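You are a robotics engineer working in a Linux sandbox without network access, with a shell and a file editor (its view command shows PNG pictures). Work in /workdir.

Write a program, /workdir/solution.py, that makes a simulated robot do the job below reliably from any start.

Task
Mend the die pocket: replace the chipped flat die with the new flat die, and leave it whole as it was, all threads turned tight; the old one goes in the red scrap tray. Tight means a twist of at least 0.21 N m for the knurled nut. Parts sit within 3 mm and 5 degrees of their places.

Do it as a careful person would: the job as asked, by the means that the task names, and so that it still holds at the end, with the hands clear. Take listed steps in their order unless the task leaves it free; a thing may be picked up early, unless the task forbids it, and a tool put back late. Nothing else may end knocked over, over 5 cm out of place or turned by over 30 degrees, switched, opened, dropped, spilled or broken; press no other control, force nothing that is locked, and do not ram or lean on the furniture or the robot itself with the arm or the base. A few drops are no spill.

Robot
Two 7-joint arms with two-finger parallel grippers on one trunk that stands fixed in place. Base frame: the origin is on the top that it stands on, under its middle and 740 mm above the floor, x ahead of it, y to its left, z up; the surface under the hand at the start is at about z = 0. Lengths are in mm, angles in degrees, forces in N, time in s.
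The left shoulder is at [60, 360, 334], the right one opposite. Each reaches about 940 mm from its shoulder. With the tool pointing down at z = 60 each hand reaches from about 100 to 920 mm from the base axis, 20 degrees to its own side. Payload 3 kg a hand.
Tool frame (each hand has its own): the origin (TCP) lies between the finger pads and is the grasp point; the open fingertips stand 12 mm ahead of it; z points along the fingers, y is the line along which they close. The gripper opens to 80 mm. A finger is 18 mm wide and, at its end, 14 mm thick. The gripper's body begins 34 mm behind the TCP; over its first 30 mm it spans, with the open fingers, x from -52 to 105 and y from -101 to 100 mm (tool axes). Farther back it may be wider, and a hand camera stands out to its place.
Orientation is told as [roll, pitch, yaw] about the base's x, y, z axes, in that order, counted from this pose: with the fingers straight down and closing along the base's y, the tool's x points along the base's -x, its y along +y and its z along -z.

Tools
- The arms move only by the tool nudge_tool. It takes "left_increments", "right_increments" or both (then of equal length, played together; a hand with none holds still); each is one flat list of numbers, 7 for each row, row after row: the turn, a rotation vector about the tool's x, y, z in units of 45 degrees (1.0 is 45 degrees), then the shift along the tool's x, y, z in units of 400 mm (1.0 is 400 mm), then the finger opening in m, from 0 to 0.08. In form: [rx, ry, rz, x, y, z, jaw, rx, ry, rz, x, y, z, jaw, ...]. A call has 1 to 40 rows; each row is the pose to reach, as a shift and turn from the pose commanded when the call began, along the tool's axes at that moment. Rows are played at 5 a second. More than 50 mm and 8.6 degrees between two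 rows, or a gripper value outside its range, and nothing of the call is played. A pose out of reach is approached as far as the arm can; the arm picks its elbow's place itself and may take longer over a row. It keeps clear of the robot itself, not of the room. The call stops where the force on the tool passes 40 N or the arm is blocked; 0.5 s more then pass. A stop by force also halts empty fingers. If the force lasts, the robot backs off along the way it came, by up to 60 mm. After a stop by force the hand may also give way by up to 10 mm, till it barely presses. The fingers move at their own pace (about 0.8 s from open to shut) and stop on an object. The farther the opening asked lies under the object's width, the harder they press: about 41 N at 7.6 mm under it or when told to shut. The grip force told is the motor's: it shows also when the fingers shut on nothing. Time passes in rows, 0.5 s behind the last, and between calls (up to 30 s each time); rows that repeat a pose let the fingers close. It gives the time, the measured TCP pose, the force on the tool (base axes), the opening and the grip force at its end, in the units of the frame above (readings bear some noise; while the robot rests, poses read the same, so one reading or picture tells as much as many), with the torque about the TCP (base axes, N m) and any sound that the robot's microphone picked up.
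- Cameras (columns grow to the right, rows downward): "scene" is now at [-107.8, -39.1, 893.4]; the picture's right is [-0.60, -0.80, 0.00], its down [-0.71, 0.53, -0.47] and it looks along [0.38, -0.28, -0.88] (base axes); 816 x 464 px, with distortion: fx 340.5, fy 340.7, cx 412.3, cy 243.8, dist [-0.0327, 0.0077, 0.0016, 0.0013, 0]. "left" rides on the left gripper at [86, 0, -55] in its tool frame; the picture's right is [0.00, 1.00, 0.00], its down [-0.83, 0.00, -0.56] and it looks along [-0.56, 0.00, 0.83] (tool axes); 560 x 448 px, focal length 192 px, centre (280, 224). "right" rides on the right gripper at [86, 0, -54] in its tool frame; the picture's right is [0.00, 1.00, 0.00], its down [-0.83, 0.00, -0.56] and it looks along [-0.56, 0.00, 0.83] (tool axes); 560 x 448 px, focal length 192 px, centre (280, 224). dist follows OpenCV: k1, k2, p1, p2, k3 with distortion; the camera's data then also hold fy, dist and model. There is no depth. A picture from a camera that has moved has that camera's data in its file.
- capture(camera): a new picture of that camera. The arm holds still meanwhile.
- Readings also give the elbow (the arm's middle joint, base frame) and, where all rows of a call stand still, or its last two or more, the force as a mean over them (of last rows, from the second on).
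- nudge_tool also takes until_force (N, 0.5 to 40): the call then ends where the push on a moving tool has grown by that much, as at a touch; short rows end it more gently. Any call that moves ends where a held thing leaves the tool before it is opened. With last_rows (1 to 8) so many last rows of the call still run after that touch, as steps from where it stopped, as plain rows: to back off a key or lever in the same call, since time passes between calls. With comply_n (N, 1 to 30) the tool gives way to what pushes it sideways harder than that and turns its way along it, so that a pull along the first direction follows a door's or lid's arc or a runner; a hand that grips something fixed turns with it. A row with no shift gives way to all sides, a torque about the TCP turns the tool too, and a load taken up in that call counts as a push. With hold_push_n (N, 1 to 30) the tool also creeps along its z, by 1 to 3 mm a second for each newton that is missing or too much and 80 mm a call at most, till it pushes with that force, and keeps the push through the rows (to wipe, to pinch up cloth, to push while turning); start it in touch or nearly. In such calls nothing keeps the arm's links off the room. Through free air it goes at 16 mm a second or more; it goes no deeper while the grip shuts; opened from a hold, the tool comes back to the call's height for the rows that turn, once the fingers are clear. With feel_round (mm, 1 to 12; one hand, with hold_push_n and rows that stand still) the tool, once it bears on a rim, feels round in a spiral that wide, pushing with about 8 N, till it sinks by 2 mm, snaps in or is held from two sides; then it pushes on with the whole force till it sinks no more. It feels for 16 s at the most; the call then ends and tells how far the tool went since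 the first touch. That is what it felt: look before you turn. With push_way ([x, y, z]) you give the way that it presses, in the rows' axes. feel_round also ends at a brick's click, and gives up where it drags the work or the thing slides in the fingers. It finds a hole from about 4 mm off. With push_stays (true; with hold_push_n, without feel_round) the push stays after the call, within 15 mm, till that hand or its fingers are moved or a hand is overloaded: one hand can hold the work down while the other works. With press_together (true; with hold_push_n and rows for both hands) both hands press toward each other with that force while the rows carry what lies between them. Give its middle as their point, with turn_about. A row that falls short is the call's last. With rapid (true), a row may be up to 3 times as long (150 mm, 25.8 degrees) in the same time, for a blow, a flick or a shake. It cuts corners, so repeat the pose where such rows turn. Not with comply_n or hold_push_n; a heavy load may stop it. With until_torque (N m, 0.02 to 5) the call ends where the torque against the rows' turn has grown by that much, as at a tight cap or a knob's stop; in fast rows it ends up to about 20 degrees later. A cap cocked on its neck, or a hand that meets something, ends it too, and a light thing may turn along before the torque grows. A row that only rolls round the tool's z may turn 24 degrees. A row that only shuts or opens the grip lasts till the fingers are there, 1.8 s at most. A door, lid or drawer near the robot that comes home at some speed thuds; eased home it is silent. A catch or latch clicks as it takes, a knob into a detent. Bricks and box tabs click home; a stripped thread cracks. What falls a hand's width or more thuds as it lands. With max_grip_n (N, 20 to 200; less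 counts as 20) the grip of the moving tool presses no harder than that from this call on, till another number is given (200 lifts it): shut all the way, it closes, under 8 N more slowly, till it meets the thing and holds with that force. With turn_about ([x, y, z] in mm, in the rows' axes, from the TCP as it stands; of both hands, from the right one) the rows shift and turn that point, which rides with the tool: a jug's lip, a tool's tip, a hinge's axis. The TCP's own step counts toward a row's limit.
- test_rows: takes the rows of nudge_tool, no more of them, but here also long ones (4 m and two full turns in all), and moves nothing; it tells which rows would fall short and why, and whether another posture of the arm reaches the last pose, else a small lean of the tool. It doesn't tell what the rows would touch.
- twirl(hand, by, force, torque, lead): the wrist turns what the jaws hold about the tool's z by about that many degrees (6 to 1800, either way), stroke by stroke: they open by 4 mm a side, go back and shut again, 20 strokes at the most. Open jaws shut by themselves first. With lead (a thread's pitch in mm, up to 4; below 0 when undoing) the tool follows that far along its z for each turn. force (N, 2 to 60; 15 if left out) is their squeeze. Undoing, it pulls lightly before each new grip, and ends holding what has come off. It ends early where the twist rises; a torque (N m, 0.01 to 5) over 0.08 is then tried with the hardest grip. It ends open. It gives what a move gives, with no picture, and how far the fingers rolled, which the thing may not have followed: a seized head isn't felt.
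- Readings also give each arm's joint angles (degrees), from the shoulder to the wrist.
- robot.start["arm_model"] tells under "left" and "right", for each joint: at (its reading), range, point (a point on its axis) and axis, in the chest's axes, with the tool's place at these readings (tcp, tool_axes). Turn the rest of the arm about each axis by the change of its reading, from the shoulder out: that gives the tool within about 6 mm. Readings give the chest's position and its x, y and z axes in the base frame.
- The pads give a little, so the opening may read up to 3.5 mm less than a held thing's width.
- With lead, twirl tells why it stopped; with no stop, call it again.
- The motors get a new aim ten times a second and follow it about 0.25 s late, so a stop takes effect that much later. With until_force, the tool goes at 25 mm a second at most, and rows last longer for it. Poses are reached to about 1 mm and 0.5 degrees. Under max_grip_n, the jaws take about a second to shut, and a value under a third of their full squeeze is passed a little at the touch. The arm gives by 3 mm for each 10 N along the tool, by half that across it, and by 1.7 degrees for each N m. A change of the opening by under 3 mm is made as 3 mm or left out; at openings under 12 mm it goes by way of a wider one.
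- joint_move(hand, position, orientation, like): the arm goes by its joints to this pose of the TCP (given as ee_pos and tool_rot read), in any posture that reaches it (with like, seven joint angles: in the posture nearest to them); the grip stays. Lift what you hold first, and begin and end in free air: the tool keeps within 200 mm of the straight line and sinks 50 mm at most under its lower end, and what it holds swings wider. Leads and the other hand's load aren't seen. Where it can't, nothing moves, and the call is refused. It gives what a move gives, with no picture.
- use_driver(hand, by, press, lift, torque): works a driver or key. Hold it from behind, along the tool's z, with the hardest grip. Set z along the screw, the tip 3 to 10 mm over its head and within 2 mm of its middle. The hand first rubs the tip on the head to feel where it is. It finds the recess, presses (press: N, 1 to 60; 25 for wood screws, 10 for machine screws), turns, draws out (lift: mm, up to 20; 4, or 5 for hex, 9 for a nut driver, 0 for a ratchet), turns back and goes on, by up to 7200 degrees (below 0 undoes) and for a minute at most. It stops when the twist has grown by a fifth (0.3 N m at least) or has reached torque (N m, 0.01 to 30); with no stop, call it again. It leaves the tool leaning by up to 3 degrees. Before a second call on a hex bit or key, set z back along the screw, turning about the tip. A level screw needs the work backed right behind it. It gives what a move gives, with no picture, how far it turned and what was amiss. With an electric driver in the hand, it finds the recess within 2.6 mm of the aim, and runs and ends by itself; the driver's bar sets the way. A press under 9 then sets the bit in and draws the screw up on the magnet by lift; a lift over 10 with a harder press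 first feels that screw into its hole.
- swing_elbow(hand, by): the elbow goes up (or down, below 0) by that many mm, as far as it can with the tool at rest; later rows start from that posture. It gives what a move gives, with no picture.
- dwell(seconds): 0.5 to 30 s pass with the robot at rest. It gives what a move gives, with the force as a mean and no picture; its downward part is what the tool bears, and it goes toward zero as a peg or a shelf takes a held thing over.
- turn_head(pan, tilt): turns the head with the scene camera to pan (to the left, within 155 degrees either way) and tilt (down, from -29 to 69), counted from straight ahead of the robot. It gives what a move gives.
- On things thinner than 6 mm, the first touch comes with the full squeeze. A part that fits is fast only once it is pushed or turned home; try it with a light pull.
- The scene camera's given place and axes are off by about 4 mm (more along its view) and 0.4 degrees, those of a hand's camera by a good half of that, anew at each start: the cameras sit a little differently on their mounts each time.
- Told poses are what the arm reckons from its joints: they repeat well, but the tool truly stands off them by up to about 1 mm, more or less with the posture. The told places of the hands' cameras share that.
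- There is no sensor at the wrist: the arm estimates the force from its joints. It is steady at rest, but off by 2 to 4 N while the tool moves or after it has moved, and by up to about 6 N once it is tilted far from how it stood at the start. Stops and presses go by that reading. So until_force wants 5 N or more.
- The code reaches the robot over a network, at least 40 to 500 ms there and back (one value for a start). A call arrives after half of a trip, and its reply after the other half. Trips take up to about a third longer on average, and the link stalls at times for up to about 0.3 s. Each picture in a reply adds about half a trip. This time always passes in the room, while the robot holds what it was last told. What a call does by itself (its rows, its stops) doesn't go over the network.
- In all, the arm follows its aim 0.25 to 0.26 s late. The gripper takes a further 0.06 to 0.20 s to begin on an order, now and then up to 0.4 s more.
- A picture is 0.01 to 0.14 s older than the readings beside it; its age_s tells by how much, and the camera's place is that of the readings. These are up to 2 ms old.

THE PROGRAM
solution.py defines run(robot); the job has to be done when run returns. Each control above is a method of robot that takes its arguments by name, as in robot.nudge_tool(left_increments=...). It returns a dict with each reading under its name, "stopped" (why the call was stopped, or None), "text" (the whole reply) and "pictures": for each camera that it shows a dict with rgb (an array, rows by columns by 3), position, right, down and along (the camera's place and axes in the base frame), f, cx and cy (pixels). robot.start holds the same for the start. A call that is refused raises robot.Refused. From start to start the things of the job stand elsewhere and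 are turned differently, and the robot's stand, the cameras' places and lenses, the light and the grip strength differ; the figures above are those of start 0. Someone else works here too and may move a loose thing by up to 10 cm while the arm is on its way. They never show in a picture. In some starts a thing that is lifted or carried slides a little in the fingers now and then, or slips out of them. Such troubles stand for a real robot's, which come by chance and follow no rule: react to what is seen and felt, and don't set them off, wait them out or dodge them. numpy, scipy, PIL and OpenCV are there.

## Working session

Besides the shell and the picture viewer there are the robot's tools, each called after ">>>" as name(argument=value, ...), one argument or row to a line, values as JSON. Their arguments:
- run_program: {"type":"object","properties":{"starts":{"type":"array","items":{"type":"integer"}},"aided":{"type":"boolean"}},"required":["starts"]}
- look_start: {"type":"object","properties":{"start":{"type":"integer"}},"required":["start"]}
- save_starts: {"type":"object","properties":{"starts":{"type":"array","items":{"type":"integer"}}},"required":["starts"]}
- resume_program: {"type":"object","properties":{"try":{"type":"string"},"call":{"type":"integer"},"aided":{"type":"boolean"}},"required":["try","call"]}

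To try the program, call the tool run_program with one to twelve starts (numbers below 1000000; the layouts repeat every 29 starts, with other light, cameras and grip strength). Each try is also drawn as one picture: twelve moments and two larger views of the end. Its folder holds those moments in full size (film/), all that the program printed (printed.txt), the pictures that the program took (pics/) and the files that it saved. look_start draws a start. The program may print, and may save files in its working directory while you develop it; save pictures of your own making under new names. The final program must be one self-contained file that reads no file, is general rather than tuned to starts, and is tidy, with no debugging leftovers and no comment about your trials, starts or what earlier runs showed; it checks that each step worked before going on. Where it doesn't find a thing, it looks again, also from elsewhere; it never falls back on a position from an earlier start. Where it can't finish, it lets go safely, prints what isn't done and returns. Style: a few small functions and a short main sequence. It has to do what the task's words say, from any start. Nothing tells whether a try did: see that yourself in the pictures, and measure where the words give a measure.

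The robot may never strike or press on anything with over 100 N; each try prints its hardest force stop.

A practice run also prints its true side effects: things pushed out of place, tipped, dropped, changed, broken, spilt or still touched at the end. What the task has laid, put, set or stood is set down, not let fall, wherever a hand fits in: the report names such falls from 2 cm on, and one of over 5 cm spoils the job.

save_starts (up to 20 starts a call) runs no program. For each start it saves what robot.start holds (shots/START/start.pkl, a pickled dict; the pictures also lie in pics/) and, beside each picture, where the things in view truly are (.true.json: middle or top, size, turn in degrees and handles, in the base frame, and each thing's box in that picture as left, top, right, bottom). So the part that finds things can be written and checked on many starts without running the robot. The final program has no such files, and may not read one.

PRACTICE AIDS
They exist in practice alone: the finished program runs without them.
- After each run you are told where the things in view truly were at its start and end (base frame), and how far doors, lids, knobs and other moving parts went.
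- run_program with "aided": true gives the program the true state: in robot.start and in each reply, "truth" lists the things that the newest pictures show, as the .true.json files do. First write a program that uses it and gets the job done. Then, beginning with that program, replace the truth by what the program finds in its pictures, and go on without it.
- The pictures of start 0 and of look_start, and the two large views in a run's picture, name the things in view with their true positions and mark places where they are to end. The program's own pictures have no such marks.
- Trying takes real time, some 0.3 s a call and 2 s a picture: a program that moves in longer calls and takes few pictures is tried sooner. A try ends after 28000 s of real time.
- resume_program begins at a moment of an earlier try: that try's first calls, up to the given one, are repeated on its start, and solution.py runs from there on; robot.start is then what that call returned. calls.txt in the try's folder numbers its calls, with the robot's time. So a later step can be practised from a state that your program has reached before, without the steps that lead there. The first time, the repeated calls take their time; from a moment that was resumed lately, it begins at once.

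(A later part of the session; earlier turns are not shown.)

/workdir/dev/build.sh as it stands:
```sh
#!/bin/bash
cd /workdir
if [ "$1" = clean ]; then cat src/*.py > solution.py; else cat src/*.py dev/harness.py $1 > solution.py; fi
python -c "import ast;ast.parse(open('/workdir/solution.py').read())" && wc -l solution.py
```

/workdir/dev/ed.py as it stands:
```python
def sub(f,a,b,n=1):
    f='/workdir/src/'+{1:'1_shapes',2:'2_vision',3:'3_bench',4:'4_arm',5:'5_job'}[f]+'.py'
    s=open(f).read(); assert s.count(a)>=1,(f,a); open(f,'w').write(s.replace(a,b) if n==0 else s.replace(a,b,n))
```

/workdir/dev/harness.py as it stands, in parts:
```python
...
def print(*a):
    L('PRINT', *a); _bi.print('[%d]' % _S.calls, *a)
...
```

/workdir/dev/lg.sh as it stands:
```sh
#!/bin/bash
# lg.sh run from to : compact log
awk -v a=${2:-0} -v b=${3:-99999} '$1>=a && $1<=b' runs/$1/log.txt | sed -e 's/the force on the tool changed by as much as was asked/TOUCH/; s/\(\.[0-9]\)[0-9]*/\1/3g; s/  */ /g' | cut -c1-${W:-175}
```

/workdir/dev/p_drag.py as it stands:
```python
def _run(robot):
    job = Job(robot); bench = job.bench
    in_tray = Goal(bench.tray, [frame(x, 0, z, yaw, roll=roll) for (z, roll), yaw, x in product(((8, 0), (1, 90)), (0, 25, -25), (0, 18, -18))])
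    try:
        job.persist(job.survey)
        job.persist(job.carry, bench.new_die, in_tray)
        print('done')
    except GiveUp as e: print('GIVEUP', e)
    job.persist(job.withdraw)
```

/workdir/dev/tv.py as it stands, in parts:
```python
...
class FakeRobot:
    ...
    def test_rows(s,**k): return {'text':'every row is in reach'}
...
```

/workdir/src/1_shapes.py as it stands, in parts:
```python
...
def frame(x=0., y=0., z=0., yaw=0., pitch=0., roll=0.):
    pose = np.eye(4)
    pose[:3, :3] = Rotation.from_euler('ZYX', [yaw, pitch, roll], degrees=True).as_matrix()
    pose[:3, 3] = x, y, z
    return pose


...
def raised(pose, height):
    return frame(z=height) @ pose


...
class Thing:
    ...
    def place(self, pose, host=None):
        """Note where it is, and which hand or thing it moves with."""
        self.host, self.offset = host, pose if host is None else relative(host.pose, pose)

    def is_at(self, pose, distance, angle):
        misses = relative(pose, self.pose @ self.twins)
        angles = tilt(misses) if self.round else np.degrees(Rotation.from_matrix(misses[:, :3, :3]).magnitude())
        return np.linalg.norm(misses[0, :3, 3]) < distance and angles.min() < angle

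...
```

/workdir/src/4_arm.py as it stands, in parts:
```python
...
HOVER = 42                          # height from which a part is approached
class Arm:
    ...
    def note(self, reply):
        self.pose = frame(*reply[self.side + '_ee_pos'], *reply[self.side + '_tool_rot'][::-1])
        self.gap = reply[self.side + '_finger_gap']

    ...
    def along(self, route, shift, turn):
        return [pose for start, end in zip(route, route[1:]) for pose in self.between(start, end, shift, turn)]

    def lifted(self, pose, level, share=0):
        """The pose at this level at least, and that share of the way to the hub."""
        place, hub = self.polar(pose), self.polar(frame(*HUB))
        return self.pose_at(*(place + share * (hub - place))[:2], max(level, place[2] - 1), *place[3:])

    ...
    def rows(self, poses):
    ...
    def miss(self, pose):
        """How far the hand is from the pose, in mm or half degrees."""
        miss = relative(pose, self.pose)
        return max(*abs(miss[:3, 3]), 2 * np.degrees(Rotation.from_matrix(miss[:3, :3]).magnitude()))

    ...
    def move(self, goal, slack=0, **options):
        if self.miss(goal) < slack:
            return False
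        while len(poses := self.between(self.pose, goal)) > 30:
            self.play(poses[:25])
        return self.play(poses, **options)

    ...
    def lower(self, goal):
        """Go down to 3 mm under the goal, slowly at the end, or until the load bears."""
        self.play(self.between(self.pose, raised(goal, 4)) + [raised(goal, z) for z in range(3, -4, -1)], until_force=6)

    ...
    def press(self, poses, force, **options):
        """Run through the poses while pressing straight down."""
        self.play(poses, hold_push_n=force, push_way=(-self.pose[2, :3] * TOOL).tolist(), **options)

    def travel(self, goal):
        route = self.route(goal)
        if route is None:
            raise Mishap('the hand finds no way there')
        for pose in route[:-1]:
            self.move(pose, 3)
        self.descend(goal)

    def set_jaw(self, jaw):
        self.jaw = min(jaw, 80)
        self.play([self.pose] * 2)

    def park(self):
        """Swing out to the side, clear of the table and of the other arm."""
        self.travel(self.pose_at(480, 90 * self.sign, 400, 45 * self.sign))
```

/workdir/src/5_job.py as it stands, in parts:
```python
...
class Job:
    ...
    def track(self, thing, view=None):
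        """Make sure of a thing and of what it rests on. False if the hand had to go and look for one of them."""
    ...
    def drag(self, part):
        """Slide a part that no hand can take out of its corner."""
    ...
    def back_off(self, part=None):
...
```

```bash
cd /workdir; W=260 dev/lg.sh 029_start28 58 260 | grep -v '  fit' | awk '/test:/{n++; if(n%6)next} {print}' | sed 's/left hand would fall short: //; s/; no clear.*//; s/the arm would meet//' | head -70
```

```text
 58 100 fit scrap tray views [9, 10, 11, 12] q 0.93 (299.6 129.8 13.0 | -90.0 0.0 0.0) moved [-7.4 -2.2 0. ] ERR [-0.4 -0.2 -0. ] yaw 0.0 tilt 0 
 58 100 CHOOSE_GRIP new die scrap tray
 58 100 DRAG new die
 64 100 test: row 9, 10 (row 9:  the robot's body; short by 17.0 mm and 1.0 degrees
 71 100 test: row 5, 6, 7, 8, 9, 10, 11, 12, 13, 14, 15, 16, 17, 18 (row 5:  the robot's body; short by 13.0 mm and 4.0 degrees
 77 100 test: row 5, 6, 7, 8, 9, 10, 11, 12 (row 5:  the robot's body; short by 13.0 mm and 4.0 degrees; another posture of the arm reache
 84 100 test: row 9, 10, 11, 12, 13, 14, 15, 16, 17, 18 (row 9:  the robot's body; short by 16.0 mm and 4.0 degrees
 90 100 test: row 12, 13, 14 (row 12:  the other arm; short by 5.0 mm and 2.0 degrees
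 97 100 test: row 7, 8, 9, 10, 11, 12, 13, 14, 15, 16, 17 (row 7:  the robot's body; short by 6.0 mm and 1.0 degrees
 103 100 test: row 11, 12, 13 (row 11:  the other arm; short by 7.0 mm and 2.0 degrees
 109 100 test: row 9, 10, 11, 12, 13 (row 9:  the other arm; short by 16.0 mm and 5.0 degrees; another posture of the arm reaches the last 
 115 100 test: row 5, 6 (row 5:  the robot's body; short by 23.0 mm and 2.0 degrees
 122 100 test: row 10, 11, 12, 13 (row 10:  the robot's body; short by 17.0 mm and 6.0 degrees
 130 122 move l 26 [103.2, -195.0, 122.9] [-19.9, -29.5, -82.9] F [0.5, 1.7, 1.5] Mz -0.2 gap 27.8 0.0 
 131 126 move l 3 {'until_force': 10} [33.3, -229.4, 88.2] [-19.9, -30.5, -89.9] F [1.8, 2.3, 2.5] Mz -0.1 gap 27.8 0.1 
 132 126 fit new die views [13] q 0.25 (65.8 -238.4 17.0 | -20.7 0.0 0.0) moved [1.1 2.2 0. ] ERR [ 0.8 1.6 -0. ] yaw -0.7 tilt 0 
 132 126 FIND new die [ 33.3 -229.4]
 133 126 test: row 3, 4, 5 (row 3:  the robot's body; short by 14.0 mm and 24.0 degrees; another posture of the arm reaches the last pose)
 137 129 move l 4 [104.1, -196.2, 180.0] [-20.0, -30.3, -83.2] F [-1.7, 1.1, 0.5] Mz -0.0 gap 27.8 0.1 
 138 136 move l 19 [129.5, -143.1, 180.3] [0.2, -0.4, 8.3] F [0.1, -0.7, 0.4] Mz -0.1 gap 27.8 0.1 
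 146 141 move l 14 [92.7, -176.2, 179.6] [-0.2, 0.0, -86.5] F [0.1, 1.1, 1.0] Mz -0.1 gap 27.8 0.1 
 147 144 move l 2 {'until_force': 10} [93.1, -176.0, 125.3] [-0.2, 0.0, -86.4] F [0.9, 1.6, 1.9] Mz 0.0 gap 27.8 0.1 
 151 148 move l 13 [130.3, -142.8, 125.0] [0.2, 0.1, -172.5] F [-1.5, -0.5, 1.5] Mz -0.0 gap 27.8 0.0 
 155 152 move l 13 [129.8, -143.1, 124.6] [-0.2, 0.0, 98.0] F [-0.6, 1.2, 0.1] Mz 0.0 gap 27.8 0.1 
 156 152 fit new die views [14, 15, 16, 17] q 0.66 (65.0 -240.6 17.0 | -20.3 0.0 0.0) moved [0.4 0. 0. ] ERR [ 0. -0.6 -0. ] yaw -0.3 tilt 0 
 156 152 fit new die views [14, 15, 16, 17] q 0.66 (65.0 -240.6 17.0 | -20.3 0.0 0.0) moved [0.4 0. 0. ] ERR [ 0. -0.6 -0. ] yaw -0.3 tilt 0 
 156 152 fit new die views [14, 15, 16, 17] q 0.38 (504.4 292.8 17.0 | 162.8 0.0 -0.0) moved [6.4 2. 0. ] ERR [439.4 532.8 0. ] yaw -177.2 tilt 0 
 156 152 fit new die views [14, 15, 16, 17] q 0.48 (520.8 288.6 17.0 | 165.8 0.0 0.0) moved [22.8 -2.1 0. ] ERR [455.8 528.6 0. ] yaw -174.2 tilt 0 
 156 152 fit new die views [14, 15, 16, 17] q 0.66 (65.0 -240.6 17.0 | 159.7 0.0 0.0) moved [-2.1 3.6 0. ] ERR [ 0. -0.6 -0. ] yaw 179.7 tilt 0 
 156 152 fit new die views [14, 15, 16, 17] q 0.66 (65.0 -240.6 17.0 | 159.7 0.0 0.0) moved [-2.1 3.7 0. ] ERR [ 0. -0.6 -0. ] yaw 179.7 tilt 0 
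 156 152 fit new die views [14, 15, 16, 17] q 0.22 (443.2 150.8 45.0 | -37.7 90.0 -180.0) moved [-5.4 -4.1 0. ] ERR [378.2 390.8 28. ] yaw 162.3 tilt 0 
 156 152 fit new die views [14, 15, 16, 17] q 0.15 (410.1 112.4 45.0 | -12.2 90.0 -180.0) moved [-38.5 -42.5 0. ] ERR [345.1 352.4 28. ] yaw -172.2 tilt 0 
 156 152 fit new die views [14, 15, 16, 17] q 0.65 (65.0 -240.5 17.2 | -20.3 0.3 0.1) moved [0.4 0.1 0.2] ERR [ 0. -0.5 0.2] yaw -0.3 tilt 0 
 156 152 fit new die views [14, 15, 16, 17] q 0.43 (64.6 -242.3 16.7 | -20.3 -0.8 -4.4) moved [-0.1 -1.7 -0.3] ERR [-0.4 -2.3 -0.3] yaw -0.3 tilt 0 
 156 152 fit new die views [14, 15, 16, 17] q 0.29 (431.2 144.6 48.1 | -47.9 23.8 7.4) moved [ 3.8 -3.6 -0.4] ERR [366.2 384.6 31.1] yaw -27.9 tilt 0 
 156 152 fit new die views [14, 15, 16, 17] q 0.37 (454.5 149.0 31.7 | -22.6 30.3 -4.0) moved [ 27. 0.8 -16.8] ERR [389.5 389. 14.7] yaw -2.6 tilt 0 
 156 152 fit new die views [14, 15, 16, 17] q 0.39 (494.1 283.7 20.3 | 148.3 4.4 23.7) moved [ 5.2 -2.1 -0.8] ERR [429.1 523.7 3.3] yaw 168.3 tilt 0 
 156 152 fit new die views [14, 15, 16, 17] q 0.41 (511.2 285.2 19.1 | 150.9 6.3 7.9) moved [22.2 -0.6 -2. ] ERR [446.2 525.2 2.1] yaw 170.9 tilt 0 
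 156 152 fit new die views [14, 15, 16, 17] q 0.49 (56.0 256.7 28.0 | 10.6 0.8 28.4) moved [ 6.5 1.9 -0.9] ERR [ -9. 496.7 11. ] yaw 30.6 tilt 0 
 156 152 fit new die views [14, 15, 16, 17] q 0.00 (49.5 254.8 28.9 | 10.8 0.9 17.3) moved [0. 0. 0.] ERR [-15.5 494.8 11.9] yaw 30.8 tilt 0 
 156 152 CHOOSE_GRIP new die scrap tray
 156 152 DRAG new die
 157 152 test: row 6, 7 (row 6:  the robot's body; short by 17.0 mm and 1.0 degrees
 163 152 test: row 6, 7 (row 6:  the robot's body; short by 17.0 mm and 1.0 degrees
 170 152 test: row 11, 12, 13, 14 (row 11:  the robot's body; short by 13.0 mm and 4.0 degrees; another posture of the arm reaches the last
 176 181 move l 25 [110.7, -183.1, 125.1] [-0.5, -22.7, -114.5] F [-0.1, 2.2, 1.0] Mz -0.1 gap 27.8 0.0 
 177 186 move l 8 [103.2, -194.9, 125.0] [-0.3, -30.3, -67.7] F [-1.2, 0.4, 1.2] Mz -0.1 gap 27.8 0.0 
 178 190 move l 3 {'until_force': 10} [45.8, -223.5, 94.0] [0.3, -30.1, -73.9] F [-1.4, 1.0, 0.8] Mz -0.0 gap 27.8 0.1 stopped in row 3 (left hand): the arm was blocked (arm near the robot's body); the commanded pose is now the measured one
 178 190 PRINT Trying again: stopped in row 3 (left hand): the arm was blocked (arm near the robot's body); the commanded pose is now the measured one.
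 178 190 BACK_OFF new die
 179 191 move l 2 [45.8, -223.5, 93.9] [0.3, -30.1, -73.9] F [-1.5, 0.9, 0.9] Mz -0.0 gap 35.8 0.0 
 180 192 move l 1 [45.7, -223.2, 125.2] [0.3, -30.0, -74.0] F [-0.8, -0.1, 0.9] Mz -0.1 gap 35.8 0.0 
 181 192 fit new die views [18] q 0.51 (64.3 -238.6 17.0 | -20.9 0.0 0.0) moved [-0.7 2. 0. ] ERR [-0.7 1.4 -0. ] yaw -0.9 tilt 0 
 181 192 CHOOSE_GRIP new die scrap tray
 181 192 DRAG new die
 184 192 test: row 3, 4 (row 3:  the robot's body; short by 16.0 mm and 1.0 degrees
 190 192 test: row 3, 4 (row 3:  the robot's body; short by 23.0 mm and 2.0 degrees
 197 192 test: row 9, 10, 11 (row 9:  the robot's body; short by 8.0 mm and 3.0 degrees; another posture of the arm reaches the last pose)
 205 198 move l 2 [112.1, -189.0, 124.5] [0.0, -30.2, -67.1] F [-1.7, 0.0, 2.7] Mz -0.0 gap 27.8 0.1 
 206 200 move l 3 [102.2, -194.2, 125.2] [-19.8, -29.9, -67.8] F [-1.3, 1.1, 1.6] Mz -0.0 gap 27.8 0.2 
 207 204 move l 3 {'until_force': 10} [32.5, -226.4, 87.8] [-19.7, -29.8, -75.0] F [0.7, 2.0, 1.8] Mz -0.1 gap 27.8 0.1 
 208 204 fit new die views [19] q 0.28 (65.7 -238.6 17.0 | -20.6 0.0 0.0) moved [ 1.4 -0.1 0. ] ERR [ 0.7 1.4 -0. ] yaw -0.6 tilt 0 
 208 204 FIND new die [ 32.5 -226.4]
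 211 206 move l 3 [102.6, -194.1, 124.7] [-20.1, -30.1, -68.1] F [-1.6, 0.5, 1.3] Mz 0.0 gap 27.8 0.0 
 212 210 move l 17 [130.0, -140.4, 125.1] [0.4, 0.1, 8.2] F [-0.5, -0.3, 1.5] Mz -0.1 gap 27.8 0.1 
 214 210 test: row 3, 4 (row 3:  the other arm; short by 7.0 mm and 8.0 degrees
 220 215 move l 14 [93.2, -173.4, 125.0] [0.2, -0.2, -86.8] F [2.1, 0.9, 0.9] Mz -0.2 gap 27.8 0.0 
 224 219 move l 13 [129.2, -140.5, 125.2] [0.0, 0.1, -172.1] F [-0.8, -0.4, 0.6] Mz -0.1 gap 27.8 0.0 
 228 223 move l 13 [130.7, -140.2, 125.3] [0.0, 0.2, 98.2] F [-0.4, 0.9, 1.5] Mz -0.1 gap 27.8 0.0 
 229 223 fit new die views [20, 21, 22, 23] q 0.65 (64.8 -240.6 17.0 | -20.1 0.0 -0.0) moved [ 0.5 -2.1 0. ] ERR [-0.2 -0.6 -0. ] yaw -0.1 tilt 0 
```

```bash
cd /workdir; cat > dev/p_touch.py <<'EOF'
def _run(robot):
    job = Job(robot); bench = job.bench
    arm = job.arms[0]
    job.arms[1].park()
    arm.jaw = 0
    def st(tag):
        r = robot.dwell(seconds=.5); arm.note(r); print(tag, r['left_ee_pos'], r['left_elbow'], r['left_joint angles'])
    def tests():
        out = []
        for yaw, pitch, roll in product((-120, -105, -90, -75, -60), (-15, -22, -30), (0, -20)):
            T = frame(33.3, -228.5, 46, yaw, pitch, roll)
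            E = frame(33.3, -168, 46, yaw)
            text = robot._r.test_rows(**arm.rows(arm.along([arm.pose, arm.lifted(T, 125, .2), raised(T, 42), T, E], 30, 8)))['text']
            out.append('.' if 'every' in text else 'M' if 'body' in text else 'O' if 'other' in text else '?')
        print(''.join(out))
    arm.travel(frame(130, -170, 150, -90)); st('there'); tests()
    for by in (-40, -40, -40, -40):
        r = robot.swing_elbow(hand='left', by=by); print(r['text'][:200]); st('swung'); tests()
    arm.move(frame(100, -190, 125, -90, -30)); st('moved')
    arm.move(frame(33, -228, 88, -90, -30)); st('moved')
    arm.move(frame(33, -228, 60, -90, -30)); st('moved')
    arm.move(frame(33, -168, 60, -90, 0)); st('moved')
    arm.travel(frame(330, 0, 150, -90)); st('back')
EOF
dev/build.sh dev/p_touch.py
```

```text
1283 solution.py
```

>>> run_program(
  starts=[28],
  aided=true,
)

```text
start 28: the program ran to its end; ended at 73 s after 177 calls; force stops 0; side effects: none; picture: runs/030_start28/film.png
truly, at the start (base frame, mm): die pocket middle [181.0, -90.0, 37.0], turned -121.0 degrees; flat die middle [65.0, -240.0, 17.0], turned -20.0 degrees; die clamp middle [212.0, -70.0, 56.0], turned -121.0 degrees; die clamp middle [178.0, -127.0, 56.0], turned -121.0 degrees; knurled nut middle [211.0, -70.0, 70.0], turned -121.0 degrees; knurled nut middle [178.0, -127.0, 70.0], turned -121.0 degrees; chipped flat die middle [175.0, -87.0, 33.0], turned -121.0 degrees; red scrap tray top [300.0, 130.0, 4.0], turned -90.0 degrees; leaflet middle [543.0, -13.0, 133.0], turned -95.0 degrees; leaflet middle [841.0, -120.0, 133.0], turned 90.0 degrees; job card middle [820.0, -560.0, 0.0], turned 77.0 degrees; job card middle [560.0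, 320.0, 0.0], turned -103.0 degrees; scrap tray middle [300.0, 130.0, 15.0], turned -90.0 degrees
truly, at the end (base frame, mm): die pocket middle [181.0, -90.0, 37.0], turned -121.0 degrees; flat die middle [65.0, -240.0, 17.0], turned -20.0 degrees; die clamp middle [212.0, -70.0, 56.0], turned -121.0 degrees; die clamp middle [178.0, -127.0, 56.0], turned -121.0 degrees; knurled nut middle [211.0, -70.0, 70.0], turned -121.0 degrees; knurled nut middle [178.0, -127.0, 70.0], turned -121.0 degrees; chipped flat die middle [175.0, -87.0, 33.0], turned -121.0 degrees; red scrap tray top [300.0, 130.0, 4.0], turned -90.0 degrees; scrap tray middle [300.0, 130.0, 15.0], turned -90.0 degrees; leaflet middle [543.0, -13.0, 133.0], turned -95.0 degrees; job card middle [560.0, 320.0, 0.0], turned -103.0 degrees
[7] there [129.8, -170.6, 150.3] [123.1, 212.1, 618.1] [52.0, 16.0, 30.0, 130.3, -13.4, 36.3, 1.8]
[7] MOMMMMMMMM.MMMMM..MM....MMM.M.
[8] clock: 26.8
left_ee_pos: [130.5, -170.9, 150.1]
left_tool_rot: [-0.3, -0.1, -90.2]
left_wrist_force: [-1.5, 1.1, 0.6]
left_moment: [-0.36, -0.21, -0.02]
left_finger_gap: 0.0
left_grasp_force: 34.1
lef
[9] swung [130.2, -170.9, 150.0] [229.1, 228.0, 580.0] [17.7, 32.9, 64.9, 127.6, -42.7, 45.8, 21.1]
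[9] MOMMMMMMMM.MMMMM..MM....MMM.M.
[10] clock: 35.0
left_ee_pos: [130.2, -170.9, 150.1]
left_tool_rot: [-0.4, -0.1, -90.2]
left_wrist_force: [-1.7, 0.8, 0.1]
left_moment: [-0.29, -0.23, 0.03]
left_finger_gap: 0.0
left_grasp_force: 34.1
left
[11] swung [130.1, -170.9, 150.1] [281.9, 236.9, 540.1] [10.8, 45.4, 73.9, 126.1, -56.2, 54.8, 29.0]
[11] MOMMMMMMMM.MMMMM..MM....MMM.M.
[12] clock: 43.0
left_ee_pos: [130.2, -171.0, 150.1]
left_tool_rot: [-0.4, -0.1, -90.2]
left_wrist_force: [-0.1, 0.7, -0.9]
left_moment: [-0.2, 0.05, -0.05]
left_finger_gap: 0.0
left_grasp_force: 34.3
left
[13] swung [130.1, -170.9, 150.1] [314.0, 242.0, 502.9] [8.1, 54.9, 78.7, 125.1, -64.4, 62.2, 33.0]
[13] MOMMMMMMMM.MMMMM..MM....MMM.M.
[14] clock: 51.2
left_ee_pos: [130.2, -170.9, 150.1]
left_tool_rot: [-0.4, -0.1, -90.2]
left_wrist_force: [-0.4, 1.1, 0.7]
left_moment: [-0.11, -0.03, 0.01]
left_finger_gap: 0.0
left_grasp_force: 33.5
left
[15] swung [130.1, -170.9, 150.1] [339.0, 245.8, 460.8] [6.5, 64.5, 83.0, 124.4, -71.6, 70.2, 35.8]
[15] MOMMMMMMMM.MMMMM..MM....MMM.M.
[17] moved [99.8, -190.1, 125.2] [354.1, 264.1, 439.1] [3.0, 66.9, 75.8, 134.5, -111.1, 45.1, 59.8]
[19] moved [32.6, -227.7, 88.1] [330.0, 191.9, 408.1] [17.6, 71.9, 71.8, 126.6, -116.1, 49.2, 67.7]
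[21] moved [33.2, -228.0, 59.6] [331.0, 185.9, 389.0] [18.9, 74.6, 68.8, 125.0, -120.0, 48.5, 68.3]
[23] moved [33.1, -168.3, 60.0] [321.1, 179.8, 413.0] [20.2, 71.3, 73.3, 124.0, -82.6, 66.0, 50.0]
[27] back [329.8, -0.9, 149.6] [345.0, 464.8, 454.1] [-35.9, 67.5, 89.1, 140.0, -75.6, 72.8, 11.7]
calls 27 views 0 tests 3 clock 73 wall 48 cpu 2
```

```bash
cd /workdir; W=300 dev/lg.sh 029_start28 240 1300 | grep -v 'test:' | grep -B2 'Trying again' | grep move | cut -c1-290; W=200 dev/lg.sh 029_start28 240 1300 | grep -n 'jaw\|gap 0\.\|hold_push' | head
```

```text
 250 255 move l 8 [103.2, -195.3, 125.1] [-0.4, -30.0, -67.4] F [-1.4, 0.9, 1.1] Mz -0.2 gap 27.8 0.0 
 251 259 move l 3 {'until_force': 10} [51.9, -220.2, 96.8] [0.3, -29.7, -73.6] F [-2.0, 0.2, 2.5] Mz -0.1 gap 27.8 0.0 stopped in row 3 (left hand): the arm was blocked (arm near the robot's body); the commanded pose is now the measured one
 381 386 move l 4 [103.7, -194.4, 179.6] [-19.9, -30.2, -67.9] F [-1.3, 0.9, 1.9] Mz -0.0 gap 27.8 0.0 
 382 388 move l 18 [131.8, -165.8, 180.4] [-13.8, -20.9, -42.5] F [-0.9, -1.1, 1.5] Mz -0.0 gap 27.8 0.2 left hand out of reach, approached as far as the arm can: row 6 (row 6: the arm would meet the robot's body; short by 4.0 mm and 3.0 degrees)
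 543 462 move l 30 [103.9, -195.4, 124.4] [-0.3, -30.3, -82.4] F [-1.1, 0.5, 0.7] Mz -0.0 gap 27.8 0.0 
 544 466 move l 3 {'until_force': 10} [57.8, -218.3, 99.6] [-0.1, -29.9, -87.6] F [-1.4, 0.3, 2.4] Mz -0.1 gap 27.8 0.0 left hand out of reach, approached as far as the arm can: row 3 (row 3: the arm would meet the robot's body; short by 29.0 mm and 2.0 degrees)
 748 585 move l 30 [102.8, -194.9, 125.6] [0.1, -29.9, -82.7] F [-0.9, 0.0, 1.7] Mz -0.1 gap 27.8 0.1 
 749 587 move l 3 {'until_force': 10} [64.4, -215.3, 104.0] [0.2, -29.8, -87.0] F [0.2, 0.2, 1.5] Mz -0.1 gap 27.8 0.0 left hand out of reach, approached as far as the arm can: row 2 (row 2: the arm would meet the robot's body; short by 8.0 mm and 1.0 degrees)
 829 642 move l 30 [103.1, -195.9, 124.6] [0.0, -30.0, -82.8] F [-1.0, 0.9, 2.2] Mz 0.1 gap 27.8 0.1 
 830 644 move l 3 {'until_force': 10} [72.5, -210.9, 108.5] [0.1, -30.0, -86.1] F [0.0, 0.7, 1.7] Mz -0.0 gap 27.8 0.0 left hand out of reach, approached as far as the arm can: row 2 (row 2: the arm would meet the robot's body; short by 19.0 mm and 2.0 degrees)
 969 731 move l 25 [109.9, -183.6, 124.5] [-0.2, -23.4, -110.2] F [0.0, 0.8, 3.0] Mz -0.1 gap 27.8 0.1 
 970 736 move l 7 [104.1, -193.4, 125.7] [-0.8, -28.5, -75.1] F [-1.1, -0.7, 1.4] Mz -0.0 gap 27.8 0.1 stopped in row 7 (left hand): the arm was blocked (arm near the robot's body); the commanded pose is now the measured one
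1033 803 move l 16 [102.4, -195.4, 125.3] [0.4, -29.9, -68.9] F [-0.6, 0.7, 0.8] Mz -0.2 gap 27.8 0.1 
1034 807 move l 3 {'until_force': 10} [46.3, -224.3, 94.6] [0.2, -30.0, -73.5] F [-1.1, -0.5, 1.2] Mz 0.0 gap 27.8 0.1 stopped in row 3 (left hand): the arm was blocked (arm near the robot's body); the commanded pose is now the measured one
1151 926 move l 25 [110.2, -183.7, 125.3] [0.1, -23.6, -110.3] F [-1.4, 2.4, 0.3] Mz 0.0 gap 27.8 0.1 
1152 930 move l 7 [104.9, -192.3, 124.4] [-0.8, -28.1, -77.9] F [-0.6, 1.0, 1.4] Mz 0.0 gap 27.8 0.0 stopped in row 7 (left hand): the arm was blocked (arm near the robot's body); the commanded pose is now the measured one
1255 1065 move l 7 [103.1, -195.0, 125.8] [-0.3, -30.3, -68.1] F [-0.1, 1.0, 1.6] Mz -0.0 gap 27.8 0.1 
1256 1068 move l 3 {'until_force': 10} [49.9, -221.8, 96.0] [0.2, -30.0, -73.4] F [-0.4, 0.7, 0.7] Mz -0.0 gap 27.8 0.0 stopped in row 3 (left hand): the arm was blocked (arm near the robot's body); the commanded pose is now the measured one
```

```bash
cd /workdir; python - <<'EOF'
import sys; sys.path.insert(0,'dev')
from ed import sub
sub(4,'''        if stop or self.miss(poses[-1]) > 7:
''','''        if stop or self.miss(poses[-1]) > 7:
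            if "robot's body" in reply['text']:     # give the forearm more room round the mast
                self.note(self.robot.swing_elbow(hand=self.side, by=-50))
''')
sub(5,'''        before, arm.jaw = part.pose, 28
        arm.travel(raised(drag[0], HOVER))
        if self.track(part) and part.is_at(before, 4, 6):
            arm.set_jaw(0)
            arm.lower(drag[0])
            arm.press(drag[:1] * 4 + drag, 12)
            part.place(frame(*(drag[-1] - drag[0])[:3, 3]) @ before)
            self.back_off(part)
''','''        arm.set_jaw(0)
        arm.travel(raised(drag[0], HOVER))
        arm.lower(drag[0])
        arm.press(drag[:1] * 4 + drag, 12)
        part.place(frame(*(drag[-1] - drag[0])[:3, 3]) @ part.pose)
        self.back_off(part)
''')
sub(5,'''        arm.set_jaw(0)
        arm.travel(raised(drag[0], HOVER))
''','''        arm.jaw = 0
        arm.travel(raised(drag[0], HOVER))
''')
EOF
dev/build.sh dev/p_drag.py
```

```text
1269 solution.py
```

>>> run_program(
  starts=[28,57,86],
  aided=true,
)

```text
start 28: the program ran to its end; ended at 331 s after 307 calls; force stops 1, the hardest at 40 N; side effects: none; picture: runs/031_start28/film.png
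truly, at the start (base frame, mm): die pocket middle [181.0, -90.0, 37.0], turned -121.0 degrees; flat die middle [65.0, -240.0, 17.0], turned -20.0 degrees; die clamp middle [212.0, -70.0, 56.0], turned -121.0 degrees; die clamp middle [178.0, -127.0, 56.0], turned -121.0 degrees; knurled nut middle [211.0, -70.0, 70.0], turned -121.0 degrees; knurled nut middle [178.0, -127.0, 70.0], turned -121.0 degrees; chipped flat die middle [175.0, -87.0, 33.0], turned -121.0 degrees; red scrap tray top [300.0, 130.0, 4.0], turned -90.0 degrees; leaflet middle [543.0, -13.0, 133.0], turned -95.0 degrees; leaflet middle [841.0, -120.0, 133.0], turned 90.0 degrees; job card middle [820.0, -560.0, 0.0], turned 77.0 degrees; job card middle [560.0, 320.0, 0.0], turned -103.0 degrees; scrap tray middle [300.0, 130.0, 15.0], turned -90.0 degrees
truly, at the end (base frame, mm): die pocket middle [181.0, -90.0, 37.0], turned -121.0 degrees; flat die middle [301.0, 147.0, 21.0], turned 64.0 degrees; die clamp middle [212.0, -70.0, 56.0], turned -121.0 degrees; die clamp middle [178.0, -127.0, 56.0], turned -121.0 degrees; knurled nut middle [211.0, -70.0, 70.0], turned -121.0 degrees; knurled nut middle [178.0, -127.0, 70.0], turned -121.0 degrees; chipped flat die middle [175.0, -87.0, 33.0], turned -121.0 degrees; red scrap tray top [300.0, 130.0, 4.0], turned -90.0 degrees
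[143] Trying again: stopped in row 14 (left hand): the force on the tool passed its limit at 40 N (the readings are from after the stop); the commanded pose is now the measured one.
[175] Trying again: stopped in row 13 (left hand): the arm was blocked (hand on something outside); the commanded pose is now the measured one.
[252] Trying again: the hand does not get there.
[302] done
calls 307 views 32 tests 188 clock 331 wall 200 cpu 33

start 57: the program ran to its end; ended at 256 s after 236 calls; force stops 0; side effects: none; picture: runs/031_start57/film.png
truly, at the start (base frame, mm): die pocket middle [181.0, -90.0, 37.0], turned -121.0 degrees; flat die middle [65.0, -240.0, 17.0], turned -20.0 degrees; die clamp middle [212.0, -70.0, 56.0], turned -121.0 degrees; die clamp middle [178.0, -127.0, 56.0], turned -121.0 degrees; knurled nut middle [211.0, -70.0, 70.0], turned -121.0 degrees; knurled nut middle [178.0, -127.0, 70.0], turned -121.0 degrees; chipped flat die middle [175.0, -87.0, 33.0], turned -121.0 degrees; red scrap tray top [300.0, 130.0, 4.0], turned -90.0 degrees; leaflet middle [543.0, -13.0, 133.0], turned -95.0 degrees; leaflet middle [841.0, -120.0, 133.0], turned 90.0 degrees; job card middle [820.0, -560.0, 0.0], turned 77.0 degrees; job card middle [560.0, 320.0, 0.0], turned -103.0 degrees; scrap tray middle [300.0, 130.0, 15.0], turned -90.0 degrees
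truly, at the end (base frame, mm): die pocket middle [181.0, -90.0, 37.0], turned -121.0 degrees; flat die middle [299.0, 129.0, 21.0], turned 92.0 degrees; die clamp middle [212.0, -70.0, 56.0], turned -121.0 degrees; die clamp middle [178.0, -127.0, 56.0], turned -121.0 degrees; knurled nut middle [211.0, -70.0, 70.0], turned -121.0 degrees; knurled nut middle [178.0, -127.0, 70.0], turned -121.0 degrees; chipped flat die middle [175.0, -87.0, 33.0], turned -121.0 degrees; red scrap tray top [300.0, 130.0, 4.0], turned -90.0 degrees
[183] Trying again: the hand does not get there.
[230] done
calls 236 views 27 tests 143 clock 256 wall 166 cpu 36

start 86: the program ran to its end; ended at 222 s after 175 calls; force stops 0; side effects: none; picture: runs/031_start86/film.png
truly, at the start (base frame, mm): die pocket middle [181.0, -90.0, 37.0], turned -121.0 degrees; flat die middle [65.0, -240.0, 17.0], turned -20.0 degrees; die clamp middle [212.0, -70.0, 56.0], turned -121.0 degrees; die clamp middle [178.0, -127.0, 56.0], turned -121.0 degrees; knurled nut middle [211.0, -70.0, 70.0], turned -121.0 degrees; knurled nut middle [178.0, -127.0, 70.0], turned -121.0 degrees; chipped flat die middle [175.0, -87.0, 33.0], turned -121.0 degrees; red scrap tray top [300.0, 130.0, 4.0], turned -90.0 degrees; leaflet middle [543.0, -13.0, 133.0], turned -95.0 degrees; leaflet middle [841.0, -120.0, 133.0], turned 90.0 degrees; job card middle [820.0, -560.0, 0.0], turned 77.0 degrees; job card middle [560.0, 320.0, 0.0], turned -103.0 degrees; scrap tray middle [300.0, 130.0, 15.0], turned -90.0 degrees
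truly, at the end (base frame, mm): die pocket middle [181.0, -90.0, 37.0], turned -121.0 degrees; flat die middle [298.0, 130.0, 21.0], turned 90.0 degrees; die clamp middle [212.0, -70.0, 56.0], turned -121.0 degrees; die clamp middle [178.0, -127.0, 56.0], turned -121.0 degrees; knurled nut middle [211.0, -70.0, 70.0], turned -121.0 degrees; knurled nut middle [178.0, -127.0, 70.0], turned -121.0 degrees; chipped flat die middle [175.0, -87.0, 33.0], turned -121.0 degrees; red scrap tray top [300.0, 131.0, 4.0], turned -90.0 degrees
[169] done
calls 175 views 22 tests 103 clock 222 wall 130 cpu 29
```

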